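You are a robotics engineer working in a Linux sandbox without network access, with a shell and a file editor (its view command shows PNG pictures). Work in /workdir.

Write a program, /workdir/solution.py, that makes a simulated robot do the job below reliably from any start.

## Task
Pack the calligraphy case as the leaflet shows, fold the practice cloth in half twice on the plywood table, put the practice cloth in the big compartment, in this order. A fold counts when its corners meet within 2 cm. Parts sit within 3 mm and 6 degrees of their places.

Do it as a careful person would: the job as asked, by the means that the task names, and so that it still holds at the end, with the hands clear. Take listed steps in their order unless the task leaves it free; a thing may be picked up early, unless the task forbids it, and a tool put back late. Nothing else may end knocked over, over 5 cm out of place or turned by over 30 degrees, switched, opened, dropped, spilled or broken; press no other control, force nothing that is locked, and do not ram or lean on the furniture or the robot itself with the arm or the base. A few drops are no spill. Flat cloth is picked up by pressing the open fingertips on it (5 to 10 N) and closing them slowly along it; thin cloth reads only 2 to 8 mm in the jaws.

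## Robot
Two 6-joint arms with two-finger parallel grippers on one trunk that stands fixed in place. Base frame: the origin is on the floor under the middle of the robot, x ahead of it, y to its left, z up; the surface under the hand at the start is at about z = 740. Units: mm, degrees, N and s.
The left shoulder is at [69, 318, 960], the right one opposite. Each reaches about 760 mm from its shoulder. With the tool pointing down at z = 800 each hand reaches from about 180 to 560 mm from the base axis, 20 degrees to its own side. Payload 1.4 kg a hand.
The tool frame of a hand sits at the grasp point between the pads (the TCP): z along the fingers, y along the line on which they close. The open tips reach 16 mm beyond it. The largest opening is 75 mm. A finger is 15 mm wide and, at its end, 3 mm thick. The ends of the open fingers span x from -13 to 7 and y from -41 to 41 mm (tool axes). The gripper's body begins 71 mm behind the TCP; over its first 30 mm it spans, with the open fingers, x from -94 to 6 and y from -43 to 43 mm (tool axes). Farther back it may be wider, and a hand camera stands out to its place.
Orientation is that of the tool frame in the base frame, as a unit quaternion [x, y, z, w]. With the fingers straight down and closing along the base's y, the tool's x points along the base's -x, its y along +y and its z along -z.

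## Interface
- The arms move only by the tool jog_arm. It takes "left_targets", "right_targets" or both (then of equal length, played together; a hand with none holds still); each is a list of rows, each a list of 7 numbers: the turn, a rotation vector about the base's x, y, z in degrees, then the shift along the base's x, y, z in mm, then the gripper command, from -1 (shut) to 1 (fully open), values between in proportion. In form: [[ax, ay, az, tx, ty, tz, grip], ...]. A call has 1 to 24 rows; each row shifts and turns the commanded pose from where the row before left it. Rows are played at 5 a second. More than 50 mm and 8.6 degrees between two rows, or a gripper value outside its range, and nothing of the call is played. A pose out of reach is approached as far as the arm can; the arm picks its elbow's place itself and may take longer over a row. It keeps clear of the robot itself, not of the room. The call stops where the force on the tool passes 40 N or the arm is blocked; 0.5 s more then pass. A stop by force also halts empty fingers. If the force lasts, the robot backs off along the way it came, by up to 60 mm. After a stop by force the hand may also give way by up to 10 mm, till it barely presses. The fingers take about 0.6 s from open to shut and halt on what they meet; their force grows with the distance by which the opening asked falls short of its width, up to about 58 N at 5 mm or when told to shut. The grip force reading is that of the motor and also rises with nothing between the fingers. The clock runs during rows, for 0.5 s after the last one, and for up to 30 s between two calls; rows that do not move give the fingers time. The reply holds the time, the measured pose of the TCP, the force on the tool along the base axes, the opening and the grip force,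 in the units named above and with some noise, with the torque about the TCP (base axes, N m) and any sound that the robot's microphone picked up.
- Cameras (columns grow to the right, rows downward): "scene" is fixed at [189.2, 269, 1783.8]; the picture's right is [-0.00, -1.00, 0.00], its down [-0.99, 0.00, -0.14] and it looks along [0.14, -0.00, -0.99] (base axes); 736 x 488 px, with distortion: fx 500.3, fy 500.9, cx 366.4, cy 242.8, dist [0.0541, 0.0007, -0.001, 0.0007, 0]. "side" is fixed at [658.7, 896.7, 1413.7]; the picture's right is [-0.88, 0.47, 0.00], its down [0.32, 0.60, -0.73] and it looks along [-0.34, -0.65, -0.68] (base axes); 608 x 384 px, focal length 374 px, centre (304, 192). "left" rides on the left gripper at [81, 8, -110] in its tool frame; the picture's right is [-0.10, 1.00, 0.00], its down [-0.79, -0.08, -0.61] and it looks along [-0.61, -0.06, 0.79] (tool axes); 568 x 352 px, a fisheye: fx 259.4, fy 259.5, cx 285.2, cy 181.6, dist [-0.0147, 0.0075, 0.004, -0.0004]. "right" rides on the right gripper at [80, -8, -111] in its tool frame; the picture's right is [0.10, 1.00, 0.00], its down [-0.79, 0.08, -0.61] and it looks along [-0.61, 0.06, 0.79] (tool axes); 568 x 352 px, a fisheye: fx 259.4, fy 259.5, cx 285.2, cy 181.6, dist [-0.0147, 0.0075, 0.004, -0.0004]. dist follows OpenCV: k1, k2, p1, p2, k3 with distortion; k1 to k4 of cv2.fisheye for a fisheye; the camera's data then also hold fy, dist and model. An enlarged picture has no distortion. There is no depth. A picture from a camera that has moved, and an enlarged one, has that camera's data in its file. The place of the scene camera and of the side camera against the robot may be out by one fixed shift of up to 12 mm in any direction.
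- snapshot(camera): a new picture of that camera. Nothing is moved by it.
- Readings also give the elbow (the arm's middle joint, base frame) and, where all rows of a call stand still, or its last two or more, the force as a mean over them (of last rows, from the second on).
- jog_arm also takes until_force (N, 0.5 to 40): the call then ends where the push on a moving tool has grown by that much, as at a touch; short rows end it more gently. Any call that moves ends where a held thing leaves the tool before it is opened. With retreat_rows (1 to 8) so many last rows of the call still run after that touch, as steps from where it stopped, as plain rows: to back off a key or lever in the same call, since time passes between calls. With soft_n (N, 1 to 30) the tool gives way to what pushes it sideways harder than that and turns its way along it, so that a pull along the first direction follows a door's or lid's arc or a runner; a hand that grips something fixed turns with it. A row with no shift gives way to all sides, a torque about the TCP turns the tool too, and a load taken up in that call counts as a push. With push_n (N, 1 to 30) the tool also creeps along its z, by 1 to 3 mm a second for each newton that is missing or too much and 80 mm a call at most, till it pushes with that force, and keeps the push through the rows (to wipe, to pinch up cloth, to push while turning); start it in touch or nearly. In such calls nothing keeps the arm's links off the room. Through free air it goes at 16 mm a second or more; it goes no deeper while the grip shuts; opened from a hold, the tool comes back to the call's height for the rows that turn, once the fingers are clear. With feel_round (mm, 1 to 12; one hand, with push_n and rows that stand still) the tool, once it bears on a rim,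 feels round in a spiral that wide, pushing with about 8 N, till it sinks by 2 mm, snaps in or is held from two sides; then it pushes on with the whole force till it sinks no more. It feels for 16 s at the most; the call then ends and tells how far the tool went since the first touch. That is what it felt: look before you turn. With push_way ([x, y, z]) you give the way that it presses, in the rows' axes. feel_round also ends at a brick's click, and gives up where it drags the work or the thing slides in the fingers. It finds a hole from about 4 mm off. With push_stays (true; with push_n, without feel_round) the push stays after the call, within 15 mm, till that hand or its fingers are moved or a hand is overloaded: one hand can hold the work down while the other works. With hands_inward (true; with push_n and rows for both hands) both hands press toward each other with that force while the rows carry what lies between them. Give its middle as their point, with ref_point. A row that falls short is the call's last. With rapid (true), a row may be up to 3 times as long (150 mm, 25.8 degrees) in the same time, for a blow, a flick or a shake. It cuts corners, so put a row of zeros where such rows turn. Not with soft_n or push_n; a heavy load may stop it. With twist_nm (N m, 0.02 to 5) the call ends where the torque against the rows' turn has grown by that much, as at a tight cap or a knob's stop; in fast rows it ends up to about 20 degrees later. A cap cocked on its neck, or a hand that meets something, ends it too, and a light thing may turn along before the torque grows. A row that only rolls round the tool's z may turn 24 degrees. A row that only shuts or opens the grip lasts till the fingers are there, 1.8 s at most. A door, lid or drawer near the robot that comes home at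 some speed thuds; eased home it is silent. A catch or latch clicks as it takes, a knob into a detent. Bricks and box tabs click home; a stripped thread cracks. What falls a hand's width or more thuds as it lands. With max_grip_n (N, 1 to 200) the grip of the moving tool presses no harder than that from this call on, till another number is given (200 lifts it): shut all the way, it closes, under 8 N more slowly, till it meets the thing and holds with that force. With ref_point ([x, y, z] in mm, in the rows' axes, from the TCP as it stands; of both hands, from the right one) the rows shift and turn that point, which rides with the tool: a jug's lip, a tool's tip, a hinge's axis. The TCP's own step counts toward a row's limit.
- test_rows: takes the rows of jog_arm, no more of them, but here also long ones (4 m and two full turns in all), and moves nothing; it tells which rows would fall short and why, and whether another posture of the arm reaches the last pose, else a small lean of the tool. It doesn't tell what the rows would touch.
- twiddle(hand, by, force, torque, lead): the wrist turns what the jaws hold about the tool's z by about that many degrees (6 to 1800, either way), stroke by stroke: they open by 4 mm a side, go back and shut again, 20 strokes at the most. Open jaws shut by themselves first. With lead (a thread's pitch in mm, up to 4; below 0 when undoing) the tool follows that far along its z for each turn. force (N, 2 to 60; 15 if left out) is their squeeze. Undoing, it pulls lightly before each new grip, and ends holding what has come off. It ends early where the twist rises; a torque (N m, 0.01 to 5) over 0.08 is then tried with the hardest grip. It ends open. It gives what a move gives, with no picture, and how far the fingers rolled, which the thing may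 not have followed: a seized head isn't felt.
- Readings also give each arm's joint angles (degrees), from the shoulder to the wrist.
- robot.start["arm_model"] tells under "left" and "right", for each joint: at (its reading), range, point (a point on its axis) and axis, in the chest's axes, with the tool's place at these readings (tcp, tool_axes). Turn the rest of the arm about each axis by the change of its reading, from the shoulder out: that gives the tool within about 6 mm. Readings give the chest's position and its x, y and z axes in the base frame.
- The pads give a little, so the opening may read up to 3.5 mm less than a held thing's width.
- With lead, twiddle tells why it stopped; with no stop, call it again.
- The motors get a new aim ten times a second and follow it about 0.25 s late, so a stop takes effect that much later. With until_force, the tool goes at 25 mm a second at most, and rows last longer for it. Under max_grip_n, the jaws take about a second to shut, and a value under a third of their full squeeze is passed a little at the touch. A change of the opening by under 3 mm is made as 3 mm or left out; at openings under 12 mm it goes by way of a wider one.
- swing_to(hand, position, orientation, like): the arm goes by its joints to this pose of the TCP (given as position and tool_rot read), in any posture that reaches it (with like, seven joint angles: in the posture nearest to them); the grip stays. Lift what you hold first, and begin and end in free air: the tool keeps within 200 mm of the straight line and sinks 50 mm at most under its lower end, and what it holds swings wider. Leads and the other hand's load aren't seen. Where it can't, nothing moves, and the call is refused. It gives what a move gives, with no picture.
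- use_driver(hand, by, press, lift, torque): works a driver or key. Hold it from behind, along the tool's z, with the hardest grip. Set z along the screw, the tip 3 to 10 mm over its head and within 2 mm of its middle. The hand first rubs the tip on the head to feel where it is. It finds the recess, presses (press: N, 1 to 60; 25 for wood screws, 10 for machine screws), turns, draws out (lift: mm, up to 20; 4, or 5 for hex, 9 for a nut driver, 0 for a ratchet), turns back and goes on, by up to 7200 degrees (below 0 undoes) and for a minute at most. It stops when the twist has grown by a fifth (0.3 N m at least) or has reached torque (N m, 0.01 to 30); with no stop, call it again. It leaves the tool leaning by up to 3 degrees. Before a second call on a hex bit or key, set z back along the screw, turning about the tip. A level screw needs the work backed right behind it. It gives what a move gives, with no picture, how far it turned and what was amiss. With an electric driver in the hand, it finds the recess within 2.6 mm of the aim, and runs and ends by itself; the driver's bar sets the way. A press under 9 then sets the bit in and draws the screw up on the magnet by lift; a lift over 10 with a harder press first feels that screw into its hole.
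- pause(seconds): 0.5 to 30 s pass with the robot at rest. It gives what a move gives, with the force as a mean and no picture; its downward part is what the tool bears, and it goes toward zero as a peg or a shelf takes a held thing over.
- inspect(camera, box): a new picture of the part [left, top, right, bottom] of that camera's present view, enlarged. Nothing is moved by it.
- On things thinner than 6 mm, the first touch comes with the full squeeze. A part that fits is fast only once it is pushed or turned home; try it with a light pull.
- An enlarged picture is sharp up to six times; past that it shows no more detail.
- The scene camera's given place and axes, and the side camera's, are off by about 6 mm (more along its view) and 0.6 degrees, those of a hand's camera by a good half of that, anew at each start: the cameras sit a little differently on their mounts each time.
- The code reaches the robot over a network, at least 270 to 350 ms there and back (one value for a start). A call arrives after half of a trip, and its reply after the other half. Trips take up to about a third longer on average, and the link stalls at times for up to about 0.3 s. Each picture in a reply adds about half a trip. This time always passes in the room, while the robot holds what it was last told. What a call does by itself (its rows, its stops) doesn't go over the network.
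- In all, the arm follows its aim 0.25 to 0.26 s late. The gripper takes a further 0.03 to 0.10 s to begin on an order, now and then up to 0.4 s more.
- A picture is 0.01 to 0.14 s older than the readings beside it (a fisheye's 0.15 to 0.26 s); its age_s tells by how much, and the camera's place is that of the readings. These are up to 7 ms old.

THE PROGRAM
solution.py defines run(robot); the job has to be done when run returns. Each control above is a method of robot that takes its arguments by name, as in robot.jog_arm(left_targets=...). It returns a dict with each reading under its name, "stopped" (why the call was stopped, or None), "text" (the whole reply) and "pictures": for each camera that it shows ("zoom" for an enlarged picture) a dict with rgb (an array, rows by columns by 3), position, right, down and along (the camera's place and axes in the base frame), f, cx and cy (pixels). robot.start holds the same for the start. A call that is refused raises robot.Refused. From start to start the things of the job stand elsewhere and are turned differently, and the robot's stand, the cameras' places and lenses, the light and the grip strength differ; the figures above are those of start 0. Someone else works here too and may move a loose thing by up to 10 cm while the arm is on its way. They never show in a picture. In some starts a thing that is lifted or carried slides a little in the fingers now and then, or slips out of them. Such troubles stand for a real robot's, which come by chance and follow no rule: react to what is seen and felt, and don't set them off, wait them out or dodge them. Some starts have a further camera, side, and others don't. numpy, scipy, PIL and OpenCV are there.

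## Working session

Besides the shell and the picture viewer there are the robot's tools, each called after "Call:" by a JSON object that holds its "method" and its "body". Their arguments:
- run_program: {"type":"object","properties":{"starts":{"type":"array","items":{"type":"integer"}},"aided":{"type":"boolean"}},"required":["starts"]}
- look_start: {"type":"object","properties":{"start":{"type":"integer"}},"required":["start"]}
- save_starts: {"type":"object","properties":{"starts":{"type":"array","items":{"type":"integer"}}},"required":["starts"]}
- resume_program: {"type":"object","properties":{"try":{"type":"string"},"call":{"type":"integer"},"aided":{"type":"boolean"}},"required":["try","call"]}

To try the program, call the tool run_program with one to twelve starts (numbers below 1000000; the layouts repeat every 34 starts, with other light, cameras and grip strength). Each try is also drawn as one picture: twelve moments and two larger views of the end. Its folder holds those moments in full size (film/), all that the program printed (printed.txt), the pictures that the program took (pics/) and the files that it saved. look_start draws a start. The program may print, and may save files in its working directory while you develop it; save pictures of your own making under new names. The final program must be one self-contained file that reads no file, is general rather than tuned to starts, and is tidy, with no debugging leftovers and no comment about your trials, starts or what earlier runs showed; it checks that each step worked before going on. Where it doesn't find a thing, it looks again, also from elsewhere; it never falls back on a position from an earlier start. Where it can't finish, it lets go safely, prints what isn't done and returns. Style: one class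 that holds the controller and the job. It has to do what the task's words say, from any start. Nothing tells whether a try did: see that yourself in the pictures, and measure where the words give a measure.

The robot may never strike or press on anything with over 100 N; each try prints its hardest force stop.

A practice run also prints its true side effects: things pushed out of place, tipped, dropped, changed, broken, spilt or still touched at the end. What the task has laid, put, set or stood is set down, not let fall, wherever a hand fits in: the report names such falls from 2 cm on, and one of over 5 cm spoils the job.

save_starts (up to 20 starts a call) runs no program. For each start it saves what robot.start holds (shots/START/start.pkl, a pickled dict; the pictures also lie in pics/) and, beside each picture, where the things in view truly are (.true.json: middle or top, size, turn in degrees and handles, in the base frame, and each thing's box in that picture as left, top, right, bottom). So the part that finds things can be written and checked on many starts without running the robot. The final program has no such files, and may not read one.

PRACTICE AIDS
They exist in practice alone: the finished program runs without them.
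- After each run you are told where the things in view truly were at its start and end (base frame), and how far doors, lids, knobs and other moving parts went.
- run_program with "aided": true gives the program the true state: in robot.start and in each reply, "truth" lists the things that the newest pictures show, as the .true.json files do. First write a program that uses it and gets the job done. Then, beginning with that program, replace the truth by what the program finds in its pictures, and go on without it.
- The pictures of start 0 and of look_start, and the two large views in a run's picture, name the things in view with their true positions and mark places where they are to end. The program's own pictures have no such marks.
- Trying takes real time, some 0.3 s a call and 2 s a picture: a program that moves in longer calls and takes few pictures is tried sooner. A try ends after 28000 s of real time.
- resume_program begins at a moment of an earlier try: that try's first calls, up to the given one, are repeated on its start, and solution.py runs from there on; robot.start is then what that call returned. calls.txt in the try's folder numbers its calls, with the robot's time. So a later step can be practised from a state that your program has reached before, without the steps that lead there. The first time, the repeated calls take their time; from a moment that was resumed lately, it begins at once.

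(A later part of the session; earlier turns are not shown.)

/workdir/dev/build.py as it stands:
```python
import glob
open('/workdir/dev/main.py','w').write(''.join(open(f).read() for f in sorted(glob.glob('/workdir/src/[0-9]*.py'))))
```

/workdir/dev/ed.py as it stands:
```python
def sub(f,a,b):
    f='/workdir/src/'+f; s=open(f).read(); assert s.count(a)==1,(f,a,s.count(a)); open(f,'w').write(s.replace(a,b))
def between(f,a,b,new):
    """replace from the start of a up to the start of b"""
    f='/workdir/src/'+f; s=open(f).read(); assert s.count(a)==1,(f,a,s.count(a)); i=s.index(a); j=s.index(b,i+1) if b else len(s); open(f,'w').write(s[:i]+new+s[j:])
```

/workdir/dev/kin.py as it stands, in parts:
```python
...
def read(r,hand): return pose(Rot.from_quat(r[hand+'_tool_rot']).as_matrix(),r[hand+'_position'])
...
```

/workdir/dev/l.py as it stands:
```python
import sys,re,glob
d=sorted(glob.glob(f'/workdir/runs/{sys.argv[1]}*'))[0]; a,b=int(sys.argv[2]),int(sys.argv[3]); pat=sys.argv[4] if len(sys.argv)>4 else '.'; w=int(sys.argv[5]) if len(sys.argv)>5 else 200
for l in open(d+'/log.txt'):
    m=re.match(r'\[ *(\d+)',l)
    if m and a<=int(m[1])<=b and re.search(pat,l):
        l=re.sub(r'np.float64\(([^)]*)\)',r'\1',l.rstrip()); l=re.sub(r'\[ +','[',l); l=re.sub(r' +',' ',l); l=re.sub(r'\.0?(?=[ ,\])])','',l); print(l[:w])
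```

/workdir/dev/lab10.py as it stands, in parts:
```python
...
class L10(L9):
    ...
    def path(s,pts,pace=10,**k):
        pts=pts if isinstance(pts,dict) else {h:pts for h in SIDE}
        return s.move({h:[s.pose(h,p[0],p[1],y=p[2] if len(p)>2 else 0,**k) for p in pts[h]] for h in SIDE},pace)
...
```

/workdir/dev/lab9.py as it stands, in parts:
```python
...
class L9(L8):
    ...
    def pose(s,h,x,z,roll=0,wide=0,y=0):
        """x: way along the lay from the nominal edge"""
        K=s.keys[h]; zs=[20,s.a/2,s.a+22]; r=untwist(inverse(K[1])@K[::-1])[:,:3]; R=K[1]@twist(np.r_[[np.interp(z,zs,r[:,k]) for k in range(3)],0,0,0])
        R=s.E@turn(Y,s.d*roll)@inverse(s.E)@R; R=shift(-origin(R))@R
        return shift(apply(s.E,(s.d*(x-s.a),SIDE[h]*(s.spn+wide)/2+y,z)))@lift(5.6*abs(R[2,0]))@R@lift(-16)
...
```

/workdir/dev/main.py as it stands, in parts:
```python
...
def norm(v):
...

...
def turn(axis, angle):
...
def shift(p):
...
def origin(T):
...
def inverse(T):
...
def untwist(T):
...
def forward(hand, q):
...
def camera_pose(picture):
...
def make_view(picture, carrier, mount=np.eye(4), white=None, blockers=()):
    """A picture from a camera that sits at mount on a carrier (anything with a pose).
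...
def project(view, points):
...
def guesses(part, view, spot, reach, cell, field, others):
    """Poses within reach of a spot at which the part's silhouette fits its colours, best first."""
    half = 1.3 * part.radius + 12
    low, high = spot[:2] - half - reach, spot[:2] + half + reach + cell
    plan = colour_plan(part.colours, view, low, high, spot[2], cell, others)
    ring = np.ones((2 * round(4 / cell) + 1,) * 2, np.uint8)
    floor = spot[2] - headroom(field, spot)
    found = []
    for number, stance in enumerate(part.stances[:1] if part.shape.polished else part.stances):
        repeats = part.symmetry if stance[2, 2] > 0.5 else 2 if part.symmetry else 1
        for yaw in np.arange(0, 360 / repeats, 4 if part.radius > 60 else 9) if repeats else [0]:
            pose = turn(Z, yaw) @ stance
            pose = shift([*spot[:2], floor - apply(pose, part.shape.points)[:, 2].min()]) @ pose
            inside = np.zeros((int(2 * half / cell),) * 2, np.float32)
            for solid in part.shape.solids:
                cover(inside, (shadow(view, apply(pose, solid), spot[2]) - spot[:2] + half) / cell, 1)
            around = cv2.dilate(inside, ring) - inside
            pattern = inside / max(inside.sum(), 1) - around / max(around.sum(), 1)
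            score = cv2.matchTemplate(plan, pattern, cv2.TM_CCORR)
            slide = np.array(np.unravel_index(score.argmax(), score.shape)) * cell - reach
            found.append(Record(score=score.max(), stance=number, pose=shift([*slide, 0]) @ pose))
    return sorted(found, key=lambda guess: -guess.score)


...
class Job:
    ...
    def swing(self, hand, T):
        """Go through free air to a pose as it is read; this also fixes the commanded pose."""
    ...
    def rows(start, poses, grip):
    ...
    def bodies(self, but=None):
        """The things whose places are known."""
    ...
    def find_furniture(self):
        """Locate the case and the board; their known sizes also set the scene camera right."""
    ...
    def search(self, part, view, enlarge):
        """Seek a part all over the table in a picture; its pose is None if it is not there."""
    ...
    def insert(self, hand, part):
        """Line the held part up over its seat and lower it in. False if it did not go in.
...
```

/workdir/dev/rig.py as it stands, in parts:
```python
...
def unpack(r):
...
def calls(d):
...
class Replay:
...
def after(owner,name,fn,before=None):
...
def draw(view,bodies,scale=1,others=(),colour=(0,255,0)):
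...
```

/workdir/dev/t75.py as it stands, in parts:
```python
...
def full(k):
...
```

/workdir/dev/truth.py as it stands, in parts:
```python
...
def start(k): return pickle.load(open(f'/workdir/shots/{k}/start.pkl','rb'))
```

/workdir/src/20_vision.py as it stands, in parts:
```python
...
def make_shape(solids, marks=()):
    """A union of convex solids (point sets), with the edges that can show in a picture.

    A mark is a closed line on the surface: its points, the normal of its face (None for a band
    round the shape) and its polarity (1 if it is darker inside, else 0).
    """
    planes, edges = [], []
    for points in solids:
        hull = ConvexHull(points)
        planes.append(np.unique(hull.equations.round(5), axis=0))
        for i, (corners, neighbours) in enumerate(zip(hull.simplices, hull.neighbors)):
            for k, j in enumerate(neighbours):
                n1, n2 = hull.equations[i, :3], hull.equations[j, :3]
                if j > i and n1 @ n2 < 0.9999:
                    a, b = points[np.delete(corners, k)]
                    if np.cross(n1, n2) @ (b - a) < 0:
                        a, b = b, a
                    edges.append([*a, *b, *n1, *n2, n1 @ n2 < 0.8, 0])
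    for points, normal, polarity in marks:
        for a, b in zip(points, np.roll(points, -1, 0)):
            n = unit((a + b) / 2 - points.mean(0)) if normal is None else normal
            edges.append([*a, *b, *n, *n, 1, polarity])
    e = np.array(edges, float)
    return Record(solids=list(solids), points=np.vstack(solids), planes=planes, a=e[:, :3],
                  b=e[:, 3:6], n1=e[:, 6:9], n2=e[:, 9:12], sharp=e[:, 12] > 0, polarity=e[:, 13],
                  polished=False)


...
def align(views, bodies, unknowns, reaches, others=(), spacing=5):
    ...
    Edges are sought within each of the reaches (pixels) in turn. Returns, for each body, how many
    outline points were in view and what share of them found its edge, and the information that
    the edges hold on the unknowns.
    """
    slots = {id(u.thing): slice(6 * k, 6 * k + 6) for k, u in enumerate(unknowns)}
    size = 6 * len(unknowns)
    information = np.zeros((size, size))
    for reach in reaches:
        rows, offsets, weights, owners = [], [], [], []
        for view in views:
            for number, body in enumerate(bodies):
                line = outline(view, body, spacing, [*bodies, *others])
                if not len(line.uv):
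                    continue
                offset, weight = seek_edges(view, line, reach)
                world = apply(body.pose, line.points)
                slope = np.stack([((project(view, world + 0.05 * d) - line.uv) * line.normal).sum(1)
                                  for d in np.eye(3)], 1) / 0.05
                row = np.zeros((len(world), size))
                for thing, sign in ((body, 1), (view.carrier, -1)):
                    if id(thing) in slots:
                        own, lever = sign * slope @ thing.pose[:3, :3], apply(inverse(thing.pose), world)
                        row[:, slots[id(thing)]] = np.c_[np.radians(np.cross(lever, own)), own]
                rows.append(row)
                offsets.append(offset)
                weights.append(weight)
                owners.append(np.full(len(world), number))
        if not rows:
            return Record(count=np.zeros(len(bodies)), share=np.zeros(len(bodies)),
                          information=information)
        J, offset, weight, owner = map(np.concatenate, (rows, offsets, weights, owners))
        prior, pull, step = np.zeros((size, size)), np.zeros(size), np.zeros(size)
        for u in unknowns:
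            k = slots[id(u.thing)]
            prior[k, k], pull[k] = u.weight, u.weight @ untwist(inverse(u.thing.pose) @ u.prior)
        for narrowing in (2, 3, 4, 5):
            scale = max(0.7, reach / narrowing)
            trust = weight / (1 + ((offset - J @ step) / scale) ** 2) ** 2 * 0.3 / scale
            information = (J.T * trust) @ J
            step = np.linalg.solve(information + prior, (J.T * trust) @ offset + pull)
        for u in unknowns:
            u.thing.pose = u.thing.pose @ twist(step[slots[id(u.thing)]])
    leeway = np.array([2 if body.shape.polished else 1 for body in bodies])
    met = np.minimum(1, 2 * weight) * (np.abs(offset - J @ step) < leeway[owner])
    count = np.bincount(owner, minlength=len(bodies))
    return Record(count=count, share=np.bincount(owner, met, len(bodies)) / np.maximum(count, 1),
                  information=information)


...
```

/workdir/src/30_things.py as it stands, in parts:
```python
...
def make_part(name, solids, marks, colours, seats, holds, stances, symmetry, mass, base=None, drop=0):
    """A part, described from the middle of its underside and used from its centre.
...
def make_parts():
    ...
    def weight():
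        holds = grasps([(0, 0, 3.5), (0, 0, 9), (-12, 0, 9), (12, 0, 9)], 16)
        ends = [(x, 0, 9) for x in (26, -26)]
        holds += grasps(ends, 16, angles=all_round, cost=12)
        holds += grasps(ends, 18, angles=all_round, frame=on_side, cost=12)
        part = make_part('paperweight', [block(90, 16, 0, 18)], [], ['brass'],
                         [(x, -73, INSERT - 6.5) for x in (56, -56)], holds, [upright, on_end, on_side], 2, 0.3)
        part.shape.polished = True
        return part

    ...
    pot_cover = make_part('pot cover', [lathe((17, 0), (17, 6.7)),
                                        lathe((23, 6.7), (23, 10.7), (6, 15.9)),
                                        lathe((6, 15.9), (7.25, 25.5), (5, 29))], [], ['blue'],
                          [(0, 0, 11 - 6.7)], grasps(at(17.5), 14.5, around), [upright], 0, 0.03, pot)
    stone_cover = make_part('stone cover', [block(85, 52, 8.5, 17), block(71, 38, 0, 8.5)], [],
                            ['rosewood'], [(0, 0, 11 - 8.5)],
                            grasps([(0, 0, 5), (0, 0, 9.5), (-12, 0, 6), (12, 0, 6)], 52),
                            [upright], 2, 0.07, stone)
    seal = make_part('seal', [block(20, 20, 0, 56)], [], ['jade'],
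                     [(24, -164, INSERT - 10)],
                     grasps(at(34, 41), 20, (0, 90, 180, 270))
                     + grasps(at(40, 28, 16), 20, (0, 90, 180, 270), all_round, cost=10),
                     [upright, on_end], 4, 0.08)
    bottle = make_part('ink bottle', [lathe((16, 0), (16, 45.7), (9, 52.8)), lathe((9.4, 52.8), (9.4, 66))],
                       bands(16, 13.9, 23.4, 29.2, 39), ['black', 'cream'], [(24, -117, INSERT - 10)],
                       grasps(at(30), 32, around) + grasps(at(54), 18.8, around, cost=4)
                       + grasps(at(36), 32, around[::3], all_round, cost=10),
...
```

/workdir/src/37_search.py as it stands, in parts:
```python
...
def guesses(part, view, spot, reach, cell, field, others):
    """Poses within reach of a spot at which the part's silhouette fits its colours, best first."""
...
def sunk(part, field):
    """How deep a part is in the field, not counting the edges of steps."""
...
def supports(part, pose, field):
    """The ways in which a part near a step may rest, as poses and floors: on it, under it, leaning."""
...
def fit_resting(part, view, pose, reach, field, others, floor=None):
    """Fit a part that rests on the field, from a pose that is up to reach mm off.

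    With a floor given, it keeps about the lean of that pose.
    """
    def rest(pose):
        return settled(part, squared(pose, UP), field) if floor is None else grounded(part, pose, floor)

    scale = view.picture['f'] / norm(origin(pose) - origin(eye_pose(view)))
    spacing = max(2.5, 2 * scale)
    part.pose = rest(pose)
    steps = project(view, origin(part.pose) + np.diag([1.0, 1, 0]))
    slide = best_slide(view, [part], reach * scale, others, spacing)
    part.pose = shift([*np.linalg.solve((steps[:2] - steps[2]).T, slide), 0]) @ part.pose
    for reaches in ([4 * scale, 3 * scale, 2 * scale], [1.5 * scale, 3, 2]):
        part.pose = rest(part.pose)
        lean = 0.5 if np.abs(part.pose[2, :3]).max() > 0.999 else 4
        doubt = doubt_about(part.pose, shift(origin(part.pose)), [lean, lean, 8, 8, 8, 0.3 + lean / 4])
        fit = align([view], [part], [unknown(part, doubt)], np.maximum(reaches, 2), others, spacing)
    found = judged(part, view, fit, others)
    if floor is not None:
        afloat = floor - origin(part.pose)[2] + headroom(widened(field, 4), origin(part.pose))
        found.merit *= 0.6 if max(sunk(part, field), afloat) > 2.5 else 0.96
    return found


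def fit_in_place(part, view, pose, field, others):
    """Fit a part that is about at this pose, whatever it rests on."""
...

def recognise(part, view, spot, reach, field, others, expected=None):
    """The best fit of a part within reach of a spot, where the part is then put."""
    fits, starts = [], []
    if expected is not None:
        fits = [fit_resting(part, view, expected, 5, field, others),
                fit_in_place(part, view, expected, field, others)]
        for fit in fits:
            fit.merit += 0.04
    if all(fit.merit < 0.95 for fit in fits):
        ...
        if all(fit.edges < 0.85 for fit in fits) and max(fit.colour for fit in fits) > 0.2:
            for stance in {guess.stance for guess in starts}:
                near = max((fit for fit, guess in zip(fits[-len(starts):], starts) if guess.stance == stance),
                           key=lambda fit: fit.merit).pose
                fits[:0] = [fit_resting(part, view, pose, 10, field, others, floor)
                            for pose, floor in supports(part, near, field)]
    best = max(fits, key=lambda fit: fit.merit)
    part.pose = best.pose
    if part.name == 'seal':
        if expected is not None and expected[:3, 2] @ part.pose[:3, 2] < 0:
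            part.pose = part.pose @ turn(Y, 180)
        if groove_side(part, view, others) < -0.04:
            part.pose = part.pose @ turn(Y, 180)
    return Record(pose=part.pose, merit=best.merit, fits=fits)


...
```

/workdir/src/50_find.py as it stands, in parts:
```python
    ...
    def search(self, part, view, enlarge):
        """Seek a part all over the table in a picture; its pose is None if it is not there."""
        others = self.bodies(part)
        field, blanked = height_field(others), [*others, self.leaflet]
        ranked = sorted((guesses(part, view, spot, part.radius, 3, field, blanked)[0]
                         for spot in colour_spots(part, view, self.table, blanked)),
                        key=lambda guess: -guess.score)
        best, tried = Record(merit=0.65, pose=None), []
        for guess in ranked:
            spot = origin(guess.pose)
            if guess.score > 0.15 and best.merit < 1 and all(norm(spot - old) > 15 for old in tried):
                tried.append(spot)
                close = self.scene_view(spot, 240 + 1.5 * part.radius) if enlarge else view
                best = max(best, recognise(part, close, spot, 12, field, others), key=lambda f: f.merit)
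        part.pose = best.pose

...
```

```bash
cd /workdir && ls -d runs/*/calls.pkl | wc -l && ls -d runs/01[0-9]*/calls.pkl runs/02*/calls.pkl | head -30 && python dev/l.py 018_start8 0 30 'recognise (stone c|paperw)' 250; python dev/l.py 018_start33 0 30 'recognise (paperw)' 250; python dev/l.py 018_start0 0 30 'recognise (seal)' 250
```

```text
204
runs/010_start13/calls.pkl
runs/010_start16/calls.pkl
runs/010_start9/calls.pkl
runs/011_start0/calls.pkl
runs/011_start102/calls.pkl
runs/011_start34/calls.pkl
runs/011_start68/calls.pkl
runs/012_start3/calls.pkl
runs/013_start1/calls.pkl
runs/014_start1/calls.pkl
runs/014_start35/calls.pkl
runs/015_start0/calls.pkl
runs/015_start13/calls.pkl
runs/015_start2/calls.pkl
runs/015_start33/calls.pkl
runs/015_start35/calls.pkl
runs/016_start0/calls.pkl
runs/016_start13/calls.pkl
runs/016_start3/calls.pkl
runs/016_start31/calls.pkl
runs/016_start33/calls.pkl
runs/016_start35/calls.pkl
runs/018_start0/calls.pkl
runs/018_start13/calls.pkl
runs/018_start3/calls.pkl
runs/018_start31/calls.pkl
runs/018_start33/calls.pkl
runs/018_start8/calls.pkl
runs/019_start2/calls.pkl
runs/019_start24/calls.pkl
[8 4] recognise paperweight merit 1.35 [(0.99, 0.92), (0.51, 0.95)] [478.6 605.3 749 ] yaw 173.7 lean 0.1 moved None true [([309, 628, 749], -150, 0), ([468, 607, 748], 84, 90)]
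[9 4] recognise paperweight merit 1.32 [(0.99, 0.87)] [319.1 626.2 749 ] yaw 120.2 lean 0.2 moved None true [([309, 628, 749], -150, 0), ([468, 607, 748], 84, 90)]
[13 4] recognise stone cover merit 0.60 [(0.46, 0.59), (0.49, 0.66), (0.28, 0.64)] [419.5 385.5 757.5] yaw 174.1 lean 0 moved None true [([409, 389, 757], -90, 0)]
[9 4] recognise paperweight merit 1.30 [(0.98, 0.86), (0.84, 0.95)] [417 617.8 749 ] yaw 173.9 lean 0.4 moved None true [([265, 436, 758], -58, 0), ([405, 613, 749], 84, 0)]
[10 4] recognise paperweight merit 1.10 [(0.8, 0.95)] [276.7 440.3 758 ] yaw 33.7 lean 0.1 moved None true [([265, 436, 758], -58, 0), ([405, 613, 749], 84, 0)]
[15 4] recognise seal merit 0.75 [(0.61, 0.49), (0.72, 0.41), (0.53, 0.29), (0.4, 0.23), (0.51, 0.34)] [459.4 386.6 768 ] yaw 11.9 lean 0.1 moved None true [([459, 388, 768], 10, 0)]
```

```bash
cd /workdir/dev && cat > t101.py <<'EOF'
exec(open('t100.py').read().split('for d in')[0])
d,name=sys.argv[1:3]
j=Job(Replay(d))
for hand in SIDE: j.swing(hand, forward(hand, PARKED * [SIDE[hand], 1, 1, 1, 1, 1]))
whole=j.find_furniture(); C=j.robot.c; zs=[]; lens=j.robot.start['pictures']['scene']
for c in C[j.robot.k+1:]:
    if c[0]!='inspect': break
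    p=unpack(c[2])['pictures']['zoom']; zs.append(make_view(p,j.overhead,inverse(camera_pose(lens))@camera_pose(p),j.whites['scene']))
j.scene_view=lambda centre,width: min(zs,key=lambda v:norm(project(v,centre)-np.array(v.picture['rgb'].shape[1::-1])/2))
ims=[]
def show(r,part,view,*a,**k):
    if part.name==name:
        print(round(r.merit,2),[(round(float(f.edges),2),round(float(f.colour),2)) for f in r.fits],pose(r.pose)); u=project(view,origin(r.pose))*2; im=draw(view,[part],2,j.bodies(part)); ims.append(cv2.getRectSubPix(im,(560,560),tuple(map(float,u))))
after(M,'recognise',show)
for p in j.parts: j.search(p,whole,True)
cv2.imwrite('../view/a.png',np.hstack(ims[:3]))
EOF
python t101.py ../runs/018_start8 'stone cover'
```

```text
0.6 [(0.46, 0.59), (0.49, 0.66), (0.28, 0.64)] [419.5 385.5 757.5] yaw 174.1 lean 0.0
```

View /workdir/view/a.png

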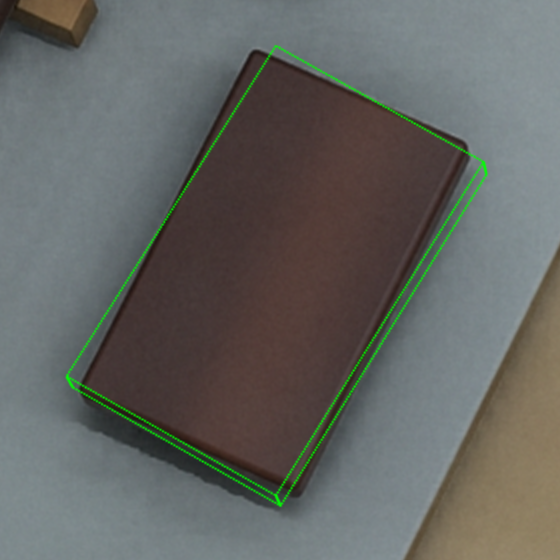

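```bash
cd /workdir && cat > /tmp/e3.py <<'EOF'
import sys; sys.path.insert(0,'/workdir/dev')
from ed import *
between('37_search.py','def recognise(','    if part.name == \'seal\':','''def best_of(fits):
    return max(fits, key=lambda fit: fit.merit)


def fit_from(part, view, ranked, field, others):
    """The best fit that comes of a few guesses at one stance, with more tries where it is poor."""
    starts = []
    for guess in ranked:
        if len(starts) < 3 and all(norm(untwist(inverse(pose) @ guess.pose)[:3]) > 12 for pose in starts):
            starts.append(guess.pose)
    best = best_of(fit_resting(part, view, pose, 7, field, others) for pose in starts)
    if best.edges > 0.85 or best.colour < 0.2:
        return best
    turned = shift(origin(best.pose)) @ turn(Z, (-6, 6)) @ shift(-origin(best.pose)) @ best.pose
    best = best_of([best, *(fit_resting(part, view, pose, 5, field, others) for pose in turned)])
    return best_of([best, *(fit_resting(part, view, pose, 10, field, others, floor)
                            for pose, floor in supports(part, best.pose, field))])


def recognise(part, view, spot, reach, field, others, expected=None):
    """The best fit of a part within reach of a spot, where the part is then put."""
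    fits = []
    if expected is not None:
        fits = [fit_resting(part, view, expected, 5, field, others),
                fit_in_place(part, view, expected, field, others)]
        for fit in fits:
            fit.merit += 0.04
    if all(fit.merit < 0.95 for fit in fits):
        ranked = guesses(part, view, spot, reach, 1.5, field, others)
        ranked = [guess for guess in ranked if guess.score >= ranked[0].score - 0.3]
        fits += [fit_from(part, view, [guess for guess in ranked if guess.stance == stance], field, others)
                 for stance in {guess.stance for guess in ranked}]
    best = best_of(fits)
    part.pose = best.pose
''')
sub('37_search.py',"found.merit *= 0.6 if max(sunk(part, field), afloat) > 2.5 else 0.96","found.merit *= 0.6 if max(sunk(part, field), afloat) > 2.5 else 1 - lean / 40")
sub('50_find.py',"best = max(best, recognise(part, close, spot, 12, field, others), key=lambda f: f.merit)","best = best_of([best, recognise(part, close, spot, 12, field, others)])")
EOF
python /tmp/e3.py && python dev/build.py && cd dev && python t100.py ../runs/018_start* ../runs/016_start35 ../runs/015_start2 ../runs/010_start{16,9} 2>&1 | tail -30
```

```text
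/018_start0 7 ['paperweight [0. 0. 1.] lean 0/90']
018_start13 5 []
/018_start3 6 []
018_start31 7 []
018_start33 5 []
/018_start8 5 ['paperweight [0. 1. 1.] lean 0/90', 'stone cover NONE']
016_start35 6 ['stone cover [-2. -2.  5.] lean 16/11']
/015_start2 6 ['paperweight [-8. -9.  2.] lean 0/14']
Traceback (most recent call last):
  File "/workdir/dev/t100.py", line 20, in <module>
    j.search(p,whole,True); tr=[x for x in T if x['name'] in NAME and j.parts[NAME[x['name']]].name==p.name]
    ~~~~~~~~^^^^^^^^^^^^^^
  File "/workdir/dev/main.py", line 1610, in search
    close = self.scene_view(spot, 240 + 1.5 * part.radius) if enlarge else view
            ~~~~~~~~~~~~~~~^^^^^^^^^^^^^^^^^^^^^^^^^^^^^^^
  File "/workdir/dev/t100.py", line 15, in sv
    return min(zs,key=lambda v:norm(project(v,centre)-np.array(v.picture['rgb'].shape[1::-1])/2))
ValueError: min() iterable argument is empty
```

```bash
cd /workdir && python dev/l.py 018_start8 100 2000 'PLAN|PICK|INSERT|PACKED|dest|recog' 200 | tail -22;  echo; python dev/l.py 018_start33 380 2000 'PLAN|PICK|INSERT|PACKED|dest|recog' 200 | tail -12; echo; python dev/l.py 018_start3 100 2000 'PLAN|PICK|INSERT|PACKED|dest|recog|STOP|hold' 220 | tail -32
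```

```text
[106 161] recognise brown brush merit 1.01 [(0.82, 0.4), (0.92, 0.42)] [407.7 -57 750.2] yaw -0.2 lean 0.1 moved [-1.1 0.8 -0.5] true [([401, -54, 750], -90, 90)]
[107 161] PLAN brown brush right grasp [-8 0 11.5] cost 0 tool [400 -57 762] tilt 0 q [34 50 -5 -44 1 -34]
[110 170] recognise brown brush merit 0.99 [(0.9, 0.43), (0.89, 0.43)] [407.9 -57.1 749.9] yaw -0.3 lean 0.1 moved [0.2 -0.1 -0.3] true [([401, -54, 750], -90, 90)]
[115 177] PICK brown brush True gap 10.6
[117 180] dest [0.5 -39 27.5] yaw -0 lean 0 True
[123 189] INSERT brown brush True
[126 193] recognise brown brush merit 0.88 [(0.66, 0.49), (0.77, 0.47), (0.59, 0.4), (0.57, 0.43)] [406.9 -230.9 763.1] yaw -0.1 lean 0.4 moved [-0.3 0.8 0.1] true [([400, -229, 763], -90, 90)]
[126 193] PACKED brown brush beside 0.87 above 0.82
[127 193] PLAN paperweight left grasp [2.1 -0 11.1] cost 0 tool [477 605 760] tilt 7 q [35 72 -47 -29 -4 -41]
[130 201] recognise paperweight merit 1.42 [(0.98, 0.95), (1, 0.95)] [477.8 605.7 749.8] yaw 173.9 lean 1 moved [-0.8 0.5 0.8] true [([309, 628, 749], -150, 0), ([468, 607, 748], 84, 90)]
[137 213] recognise paperweight merit 1.34 [(0.94, 0.98), (0.89, 0.98)] [479.4 606 747.9] yaw 173.1 lean 90 moved [1.6 0.3 -1.9] true [([309, 628, 749], -150, 0), ([468, 608, 748], 84, 90)]
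[137 213] PICK paperweight False gap 39.5

[390 657] PLAN stone cover left grasp [-0 0 12.5] cost 0 tool [420 410 770] tilt 0 q [15 46 2 -47 0 -14]
[393 664] recognise stone cover merit 0.95 [(0.63, 0.64), (0.76, 0.63)] [419.7 409.1 757.7] yaw 0.3 lean 0.4 moved [-0.7 -0.5 0.3] true [([408, 405, 757], -90, 0)]
[398 672] PICK stone cover True gap 50.9
[400 674] dest [-65 95 12.5] yaw -120 lean 0 False
[411 695] recognise stone cover merit 1.12 [(0.76, 0.7), (0.87, 0.7)] [350 -92.1 753.4] yaw -119.8 lean 1.3 moved [3.1 -1 2.3] true [([337, -95, 752], 150, 0)]
[412 695] PLAN stone cover right grasp [0 -0 17] cost 2 tool [350 -92 770] tilt 1 q [38 39 15 -54 1 22]
[415 706] recognise stone cover merit 1.07 [(0.77, 0.58), (0.88, 0.58)] [350.1 -91.9 753.7] yaw -119.8 lean 1.8 moved [0.1 0.3 0.3] true [([337, -95, 752], 150, 0)]
[420 714] PICK stone cover True gap 50.9
[422 717] dest [-64.6 -136.8 33.7] yaw 179.7 lean 0 True
[436 737] INSERT stone cover True
[439 742] recognise stone cover merit 1.07 [(0.5, 0.71), (0.81, 0.76)] [347.3 -323.5 773.8] yaw -179.8 lean 0.7 moved [-0.3 -0.1 0.1] true [([332, -327, 775], 90, 0)]
[439 742] PACKED stone cover beside 0.58 above 0.71

[348 551] recognise ink stone merit 1.35 [(0.99, 0.85), (0.99, 0.84)] [237.6 380.1 758 ] yaw 85.2 lean 14.2 moved [-0.2 0.1 0.4] true [([238, 375, 758], -5, 15)]
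[348 551] PICK ink stone False gap 72.5
[358 551] PLAN ink stone left grasp [4.1 0 11.9] cost 0 ASKEW [-10 2 8 -2 1 4] tool [236 385 765] tilt 15 q [41 24 50 -64 -12 32]
[362 560] recognise ink stone merit 1.37 [(0.99, 0.89), (0.99, 0.88)] [237.1 379.6 758.3] yaw 85.3 lean 14.4 moved [-0.5 -0.5 0.3] true [([238, 375, 758], -5, 15)]
[363 562] STOP jog_arm time_s: 562.5 | left_position: [229.4, 376.8, 788.4] | left_tool_rot: [-0.583, 0.802, -0.112, -0.062] | left_contact_force: [1.2, -1.3, 3] | left_ft_torque: [-0.09, 0.03, 0.08] | left_finger_gap: 7
[363 562] move left STOPPED to [232.8 384.9 787.5] err [-0.6 -2.4 3.2] [-0.6 0.4 0.3] lead [0 -0 -0 0 0 0] gap 72.5
[364 564] STOP jog_arm time_s: 563.9 | left_position: [229.7, 377.2, 789.3] | left_tool_rot: [-0.583, 0.802, -0.111, -0.059] | left_contact_force: [0.3, -0.2, 3.5] | left_ft_torque: [-0.12, 0.01, 0.08] | left_finger_gap:
[364 564] move left STOPPED to [232.8 384.9 787.5] err [-0.3 -2.1 4.1] [-0.3 0.2 0.3] lead [0 0 0 -0 0 0] gap 72.5
[365 565] STOP jog_arm time_s: 565.3 | left_position: [229.4, 377.1, 789.9] | left_tool_rot: [-0.583, 0.802, -0.111, -0.06] | left_contact_force: [0.2, -0.5, 3.1] | left_ft_torque: [-0.05, 0.03, 0.07] | left_finger_gap: 
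[365 565] move left STOPPED to [232.8 384.9 787.5] err [-0.6 -2.2 4.7] [-0.4 0.3 0.3] lead [0 -0 -0 0 0 -0] gap 72.5
[366 566] STOP jog_arm time_s: 566.3 | left_position: [228.8, 376.5, 789.1] | left_tool_rot: [-0.582, 0.803, -0.112, -0.063] | left_contact_force: [-0.1, -0.9, 3.5] | left_ft_torque: [-0.09, -0.01, 0.04] | left_finger_ga
[366 566] move left STOPPED to [235 384.3 765.6] err [-3.7 -1.6 25.7] [-0.7 0.5 0.3] lead [-0 0 0 -0 0 0] gap 72.5
[367 567] STOP jog_arm time_s: 567.4 | left_position: [228.9, 376.8, 787.7] | left_tool_rot: [-0.581, 0.804, -0.112, -0.062] | left_contact_force: [0.9, -0.5, 2.6] | left_ft_torque: [-0.05, 0.06, 0.05] | left_finger_gap:
[367 567] move left STOPPED to [235 384.3 765.6] err [-3.7 -1.3 24.3] [-0.6 0.3 0 ] lead [0 -0 0 -0 0 0] gap 72.5
[371 571] recognise ink stone merit 1.34 [(1, 0.81), (1, 0.8)] [237.4 379.6 757.9] yaw 85.2 lean 14.3 moved [0.3 -0.1 -0.4] true [([238, 375, 758], -5, 15)]
[371 571] PICK ink stone False gap 72.5
[403 571] PLAN ink stone right grasp [-12.7 0 15.7] cost 2 ASKEW [-10 -0 13 6 -2 5] tool [236 367 766] tilt 54 q [73 78 -49 -82 11 6]
[409 596] recognise ink stone merit 1.07 [(0.82, 0.74), (0.82, 0.74)] [237.4 379.4 757.9] yaw 85.1 lean 14.1 moved [0 -0.2 0 ] true [([238, 375, 758], -5, 15)]
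[416 606] hold right True [385] [0.32] change [-0.06 3.99 -0.12 2.86 -0.09 -1.63] beside 771.65 above -5.2 off [3.67 1.23 -94.24 97.24 -698.03 -8.16] cpu 0.29 true [([239, 375, 758], -5, 14)] est [236.6 375.8 754.8] yaw 
[416 606] PICK ink stone True gap 54.6
[418 610] dest [0 60 15] yaw 0 lean 0 False
[421 617] hold right True [355] [0.32] change [0.19 13.54 0.31 7.39 -0.09 2.02] beside 203.02 above 14.1 off [0.12 14.43 -0.46 57.29 194.76 3.12] cpu 0.31 true [([397, -131, 777], -91, 16)] est [388.2 -128.4 766.1] yaw -
[422 617] dest [0 60 15] yaw 0 lean 0 False
[431 633] recognise pot cover merit 1.22 [(0.93, 0.82)] [548.7 471.4 763.5] yaw 0.7 lean 0.2 moved None true [([548, 467, 763], -90, 0)]
[432 633] recognise stone cover merit 0.95 [(0.75, 0.75), (0.48, 0.77), (0.4, 0.62)] [407.4 409.9 757.4] yaw -0.4 lean 0.4 moved None true [([408, 405, 757], -90, 0)]
[433 633] recognise stone cover merit 0.43 [(0.36, 0.24), (0.37, 0.27), (0.48, 0.25)] [709.6 783.1 748.5] yaw -0.3 lean 0 moved None true [([408, 405, 757], -90, 0)]
[434 633] recognise seal merit 0.89 [(0.61, 0.94), (0.65, 0.96), (0.64, 0.94), (0.39, 0.77), (0.32, 0.78)] [558.6 523.9 777 ] yaw 83.7 lean 0 moved None true [([558, 520, 777], 13, 0)]
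[435 633] recognise ink bottle merit 1.12 [(0.87, 0.78), (0.5, 0.56), (0.42, 0.53), (0.38, 0.51)] [486 447 782] yaw 0.2 lean 0.3 moved None true [([486, 443, 782], -90, 0)]
[436 633] dest [0 60 15] yaw -0 lean 0 False
[440 648] hold right False [0] [0] change [0 -0 -0 0 0 0] beside 204.47 above 15.2 off [-1.84 1.65 0.68 58.56 195.77 13.12] cpu 0.03 true [([395, -128, 787], -93, 23)] est [388.9 -126.5 776.1] yaw 0.3 lean 2.5
[441 648] dest [0 60 15] yaw -0 lean 0 False
[443 651] hold right False [0] [0] change [0 0 0 0 0 -0] beside 205.82 above 14.8 off [-1.43 1.67 1.17 59.16 196.49 12.9 ] cpu 0.03 true [([396, -128, 787], -93, 23)] est [389.5 -125.8 775.9] yaw 0.8 lean 2.2
```

```bash
cd /workdir/dev && python t101.py ../runs/018_start8 'stone cover'; python - <<'EOF'
from rig import *
C=[c for c in calls('../runs/018_start3') if not isinstance(c[2],str)]
print(C[363][2]['stopped'], '|', C[363][2]['text'][-500:])
for n in range(349,359): print(n,C[n][0],C[n][2]['text'][:400].replace('\n','|'))
EOF
python l.py 018_start3 250 350 'PLAN|PICK' 200
```

```text
0.6 [(0.49, 0.66)] [419.5 385.5 757.5] yaw 174.1 lean 0.0
None | y; short by 5.0 mm and 0.0 degrees)
right_position: [325.8, -393.9, 997.2]
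right_tool_rot: [0.181, 0.983, 0.016, 0.03]
right_contact_force: [3.1, -1.3, 0.9]
right_ft_torque: [-0.04, -0.08, 0.05]
right_finger_gap: 55.6
right_gripper_force: 0.0
right_joint angles: [-20.9, 9.0, 0.0, 90.6, 77.3, 87.5, 0.0]
right_elbow: [117.1, -321.9, 1220.9]
left joints allow a turn about the tool's z of: [140.0, 0.0]
chest position: [0.1, -0.1, 960.0]
chest axes: [[1.0, 0.0, 0.0], [0.0, 1.0, 0.0], [0.0, 0.0, 1.0]]
349 test_rows left hand would fall short: row 5, 6 (row 5: the arm would meet the robot's body; short by 12.0 mm and 3.0 degrees; no clear posture reaches the last pose from here; it does with the tool turned by [-9.0, 12.0, 1.0] degrees about the base axes)
350 test_rows left hand would fall short: row 5, 6 (row 5: the arm would meet the robot's body; short by 13.0 mm and 28.0 degrees; no clear posture reaches the last pose from here; it does with the tool turned by [-1.0, 15.0, 1.0] degrees about the base axes)
351 test_rows left hand would fall short: row 5, 6 (row 5: the arm would meet the robot's body; short by 5.0 mm and 1.0 degrees; no clear posture reaches the last pose from here; it does with the tool turned by [-9.0, 12.0, -3.0] degrees about the base axes)
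352 test_rows left hand would fall short: row 5, 6 (row 5: the arm would meet the robot's body; short by 9.0 mm and 3.0 degrees; no clear posture reaches the last pose from here; it does with the tool turned by [-11.0, 10.0, 1.0] degrees about the base axes)
353 test_rows left hand would fall short: row 5, 6 (row 5: the arm would meet the robot's body; short by 11.0 mm and 24.0 degrees; no clear posture reaches the last pose from here; it does with the tool turned by [-1.0, 15.0, 2.0] degrees about the base axes)
354 test_rows left hand would fall short: row 5, 6 (row 5: the arm would meet the robot's body; short by 11.0 mm and 4.0 degrees; no clear posture reaches the last pose from here; it does with the tool turned by [-9.0, 12.0, 2.0] degrees about the base axes)
355 test_rows left hand would fall short: row 4, 5, 6 (row 4: the arm would meet the robot's body; short by 7.0 mm and 1.0 degrees; no clear posture reaches the last pose from here; it does with the tool turned by [-9.0, 12.0, -1.0] degrees about the base axes)
356 test_rows left hand would fall short: row 4, 5, 6 (row 4: the arm would meet the robot's body; short by 4.0 mm and 1.0 degrees; no clear posture reaches the last pose from here; it does with the tool turned by [-9.0, 12.0, -2.0] degrees about the base axes)
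357 test_rows left hand would fall short: row 4, 5, 6 (row 4: the arm would meet the robot's body; short by 2.0 mm and 5.0 degrees; no clear posture reaches the last pose from here; it does with the tool turned by [0.0, 15.0, -1.0] degrees about the base axes)
358 test_rows every row is in reach
[257 409] PICK paperweight True gap 15.6
[275 436] PLAN paste pot left grasp [-0 0 11] cost 0 tool [512 386 771] tilt 0 q [9 65 -36 -29 0 -11]
[283 451] PICK paste pot True gap 44.3
[296 471] PLAN paste pot right grasp [-0 -0 17.5] cost 2 tool [338 -126 773] tilt 0 q [23 30 29 -58 0 -83]
[306 493] PICK paste pot True gap 44.1
[321 517] PLAN ink stone left grasp [-0 0 11] cost 0 ASKEW [-8 0 0 0 -1 5] tool [237 380 763] tilt 6 q [35 11 64 -79 -2 50]
[332 534] PICK ink stone False gap 72.5
[335 534] PLAN ink stone left grasp [2.1 0 11.6] cost 0 ASKEW [-9 2 9 -1 0 4] tool [236 383 764] tilt 9 q [38 17 56 -72 -8 36]
[348 551] PICK ink stone False gap 72.5
```

```bash
cd /workdir/dev && sed -i 's/^after(M,.recognise.,show)/after(M,"fit_resting",lambda r,part,view,T,*a:part.name==name and (print(" ",pose(T),"->",pose(r.pose),round(r.edges,2),round(r.colour,2)),ims.append(cv2.getRectSubPix(draw(view,[part],2,j.bodies(part)),(440,440),tuple(map(float,project(view,origin(r.pose))*2))))))/; s/ims\[:3\]/ims[-3:]/' t101.py && python t101.py ../runs/018_start8 'stone cover'
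```

```text
  [418.5 385.5 757.5] yaw 0.0 lean 0.0 -> [419.5 386.4 757.4] yaw -0.7 lean 0.2 0.46 0.59
  [420.  387.  757.5] yaw 171.0 lean 0.0 -> [419.5 385.5 757.5] yaw 174.1 lean 0.0 0.49 0.66
  [421.5 385.5 757.5] yaw 18.0 lean 0.0 -> [418.7 388.2 757.5] yaw 16.8 lean 0.0 0.28 0.64
  [419.5 385.5 757.5] yaw 168.1 lean 0.0 -> [418.3 387.9 757.5] yaw 169.8 lean 0.0 0.42 0.63
  [419.5 385.5 757.5] yaw -179.9 lean 0.0 -> [419.5 386.4 757.5] yaw 179.4 lean 0.2 0.46 0.64
```

View /workdir/view/a.png

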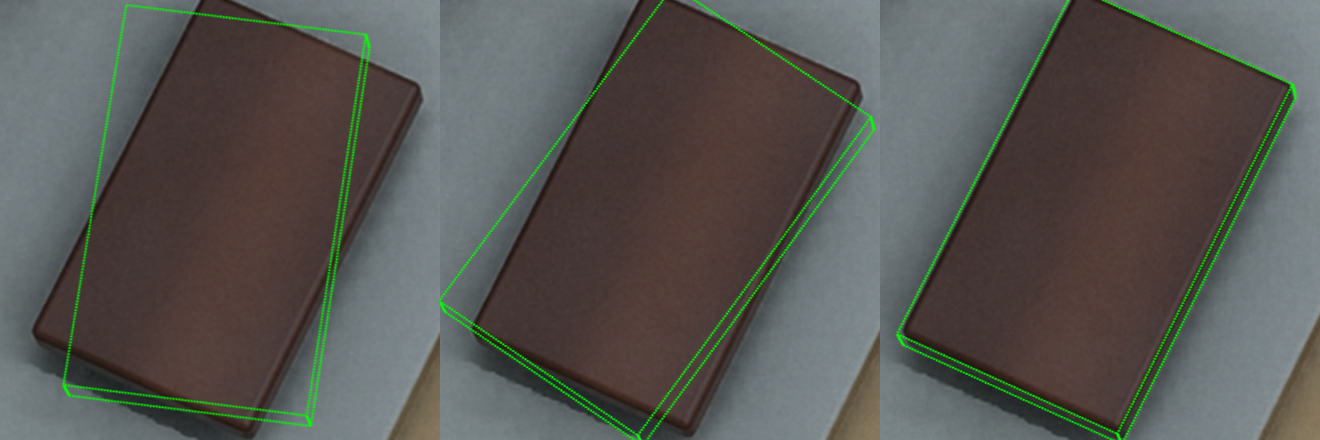

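```bash
cd /workdir && cat > /tmp/e4.py <<'EOF'
import sys; sys.path.insert(0,'/workdir/dev')
from ed import *
sub('20_vision.py',"                  polished=False)","                  polished=False, rounded=0.0)")
sub('20_vision.py',"        rows, offsets, weights, owners = [], [], [], []\n","        found = []\n")
sub('20_vision.py',"""                rows.append(row)
                offsets.append(offset)
                weights.append(weight)
                owners.append(np.full(len(world), number))
        if not rows:
""","""                leeway = np.maximum(1, body.shape.rounded * norm(slope))
                found.append((row, offset, weight, leeway, np.full(len(world), number)))
        if not found:
""")
sub('20_vision.py',"J, offset, weight, owner = map(np.concatenate, (rows, offsets, weights, owners))","J, offset, weight, leeway, owner = map(np.concatenate, zip(*found))")
sub('20_vision.py',"""    leeway = np.array([2 if body.shape.polished else 1 for body in bodies])
    met = np.minimum(1, 2 * weight) * (np.abs(offset - J @ step) < leeway[owner])
""","""    met = np.minimum(1, 2 * weight) * (np.abs(offset - J @ step) < leeway)
""")
sub('30_things.py',"        part.shape.polished = True\n","        part.shape.polished, part.shape.rounded = True, 1.0\n")
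sub('30_things.py',"    seal = make_part(","    stone_cover.shape.rounded = 0.9\n    seal = make_part(")
EOF
python /tmp/e4.py && python dev/build.py && cd dev && python t100.py ../runs/018_start* ../runs/016_start35 ../runs/015_start2 2>&1 | tail; python l.py 018_start33 440 2000 . 250 | tail -12;  python l.py 018_start33 0 30 'recognise seal' 250; python l.py 018_start13 0 2000 'PLAN|PICK|recognise beige' 250 | tail -5
```

```text
/018_start0 6 ['paperweight [0. 0. 1.] lean 0/90']
018_start13 5 []
/018_start3 5 []
018_start31 7 []
018_start33 5 []
/018_start8 4 ['paperweight [0. 1. 1.] lean 0/90']
016_start35 5 []
/015_start2 6 ['paperweight [-8. -9.  2.] lean 0/14']
[15 4] recognise seal merit 0.89 [(0.67, 0.83), (0.65, 0.88), (0.33, 0.63)] [640.5 534.4 750 ] yaw 80 lean 90 moved None true [([628, 529, 750], 137, 90)]
[6 4] recognise beige brush merit 0.97 [(0.87, 0.51), (0.78, 0.42)] [407.5 568.2 764 ] yaw -0.8 lean 0 moved None true [([411, 567, 764], -91, 90)]
[47 63] PLAN beige brush left grasp [-8 0 11.5] cost 0 tool [400 568 775] tilt 0 q [35 57 -20 -36 0 -35]
[50 66] recognise beige brush merit 0.99 [(0.92, 0.4), (0.92, 0.4)] [407.7 567.7 764 ] yaw -0.6 lean 0.2 moved [0.2 -0.5 0.1] true [([411, 567, 764], -91, 90)]
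[56 76] PICK beige brush True gap 10.6
[66 96] recognise beige brush merit 0.99 [(0.93, 0.37), (0.95, 0.36)] [397.1 -2.5 748 ] yaw 0.5 lean 1 moved [1 2 0.2] true [([401, -2, 750], -90, 90)]
```

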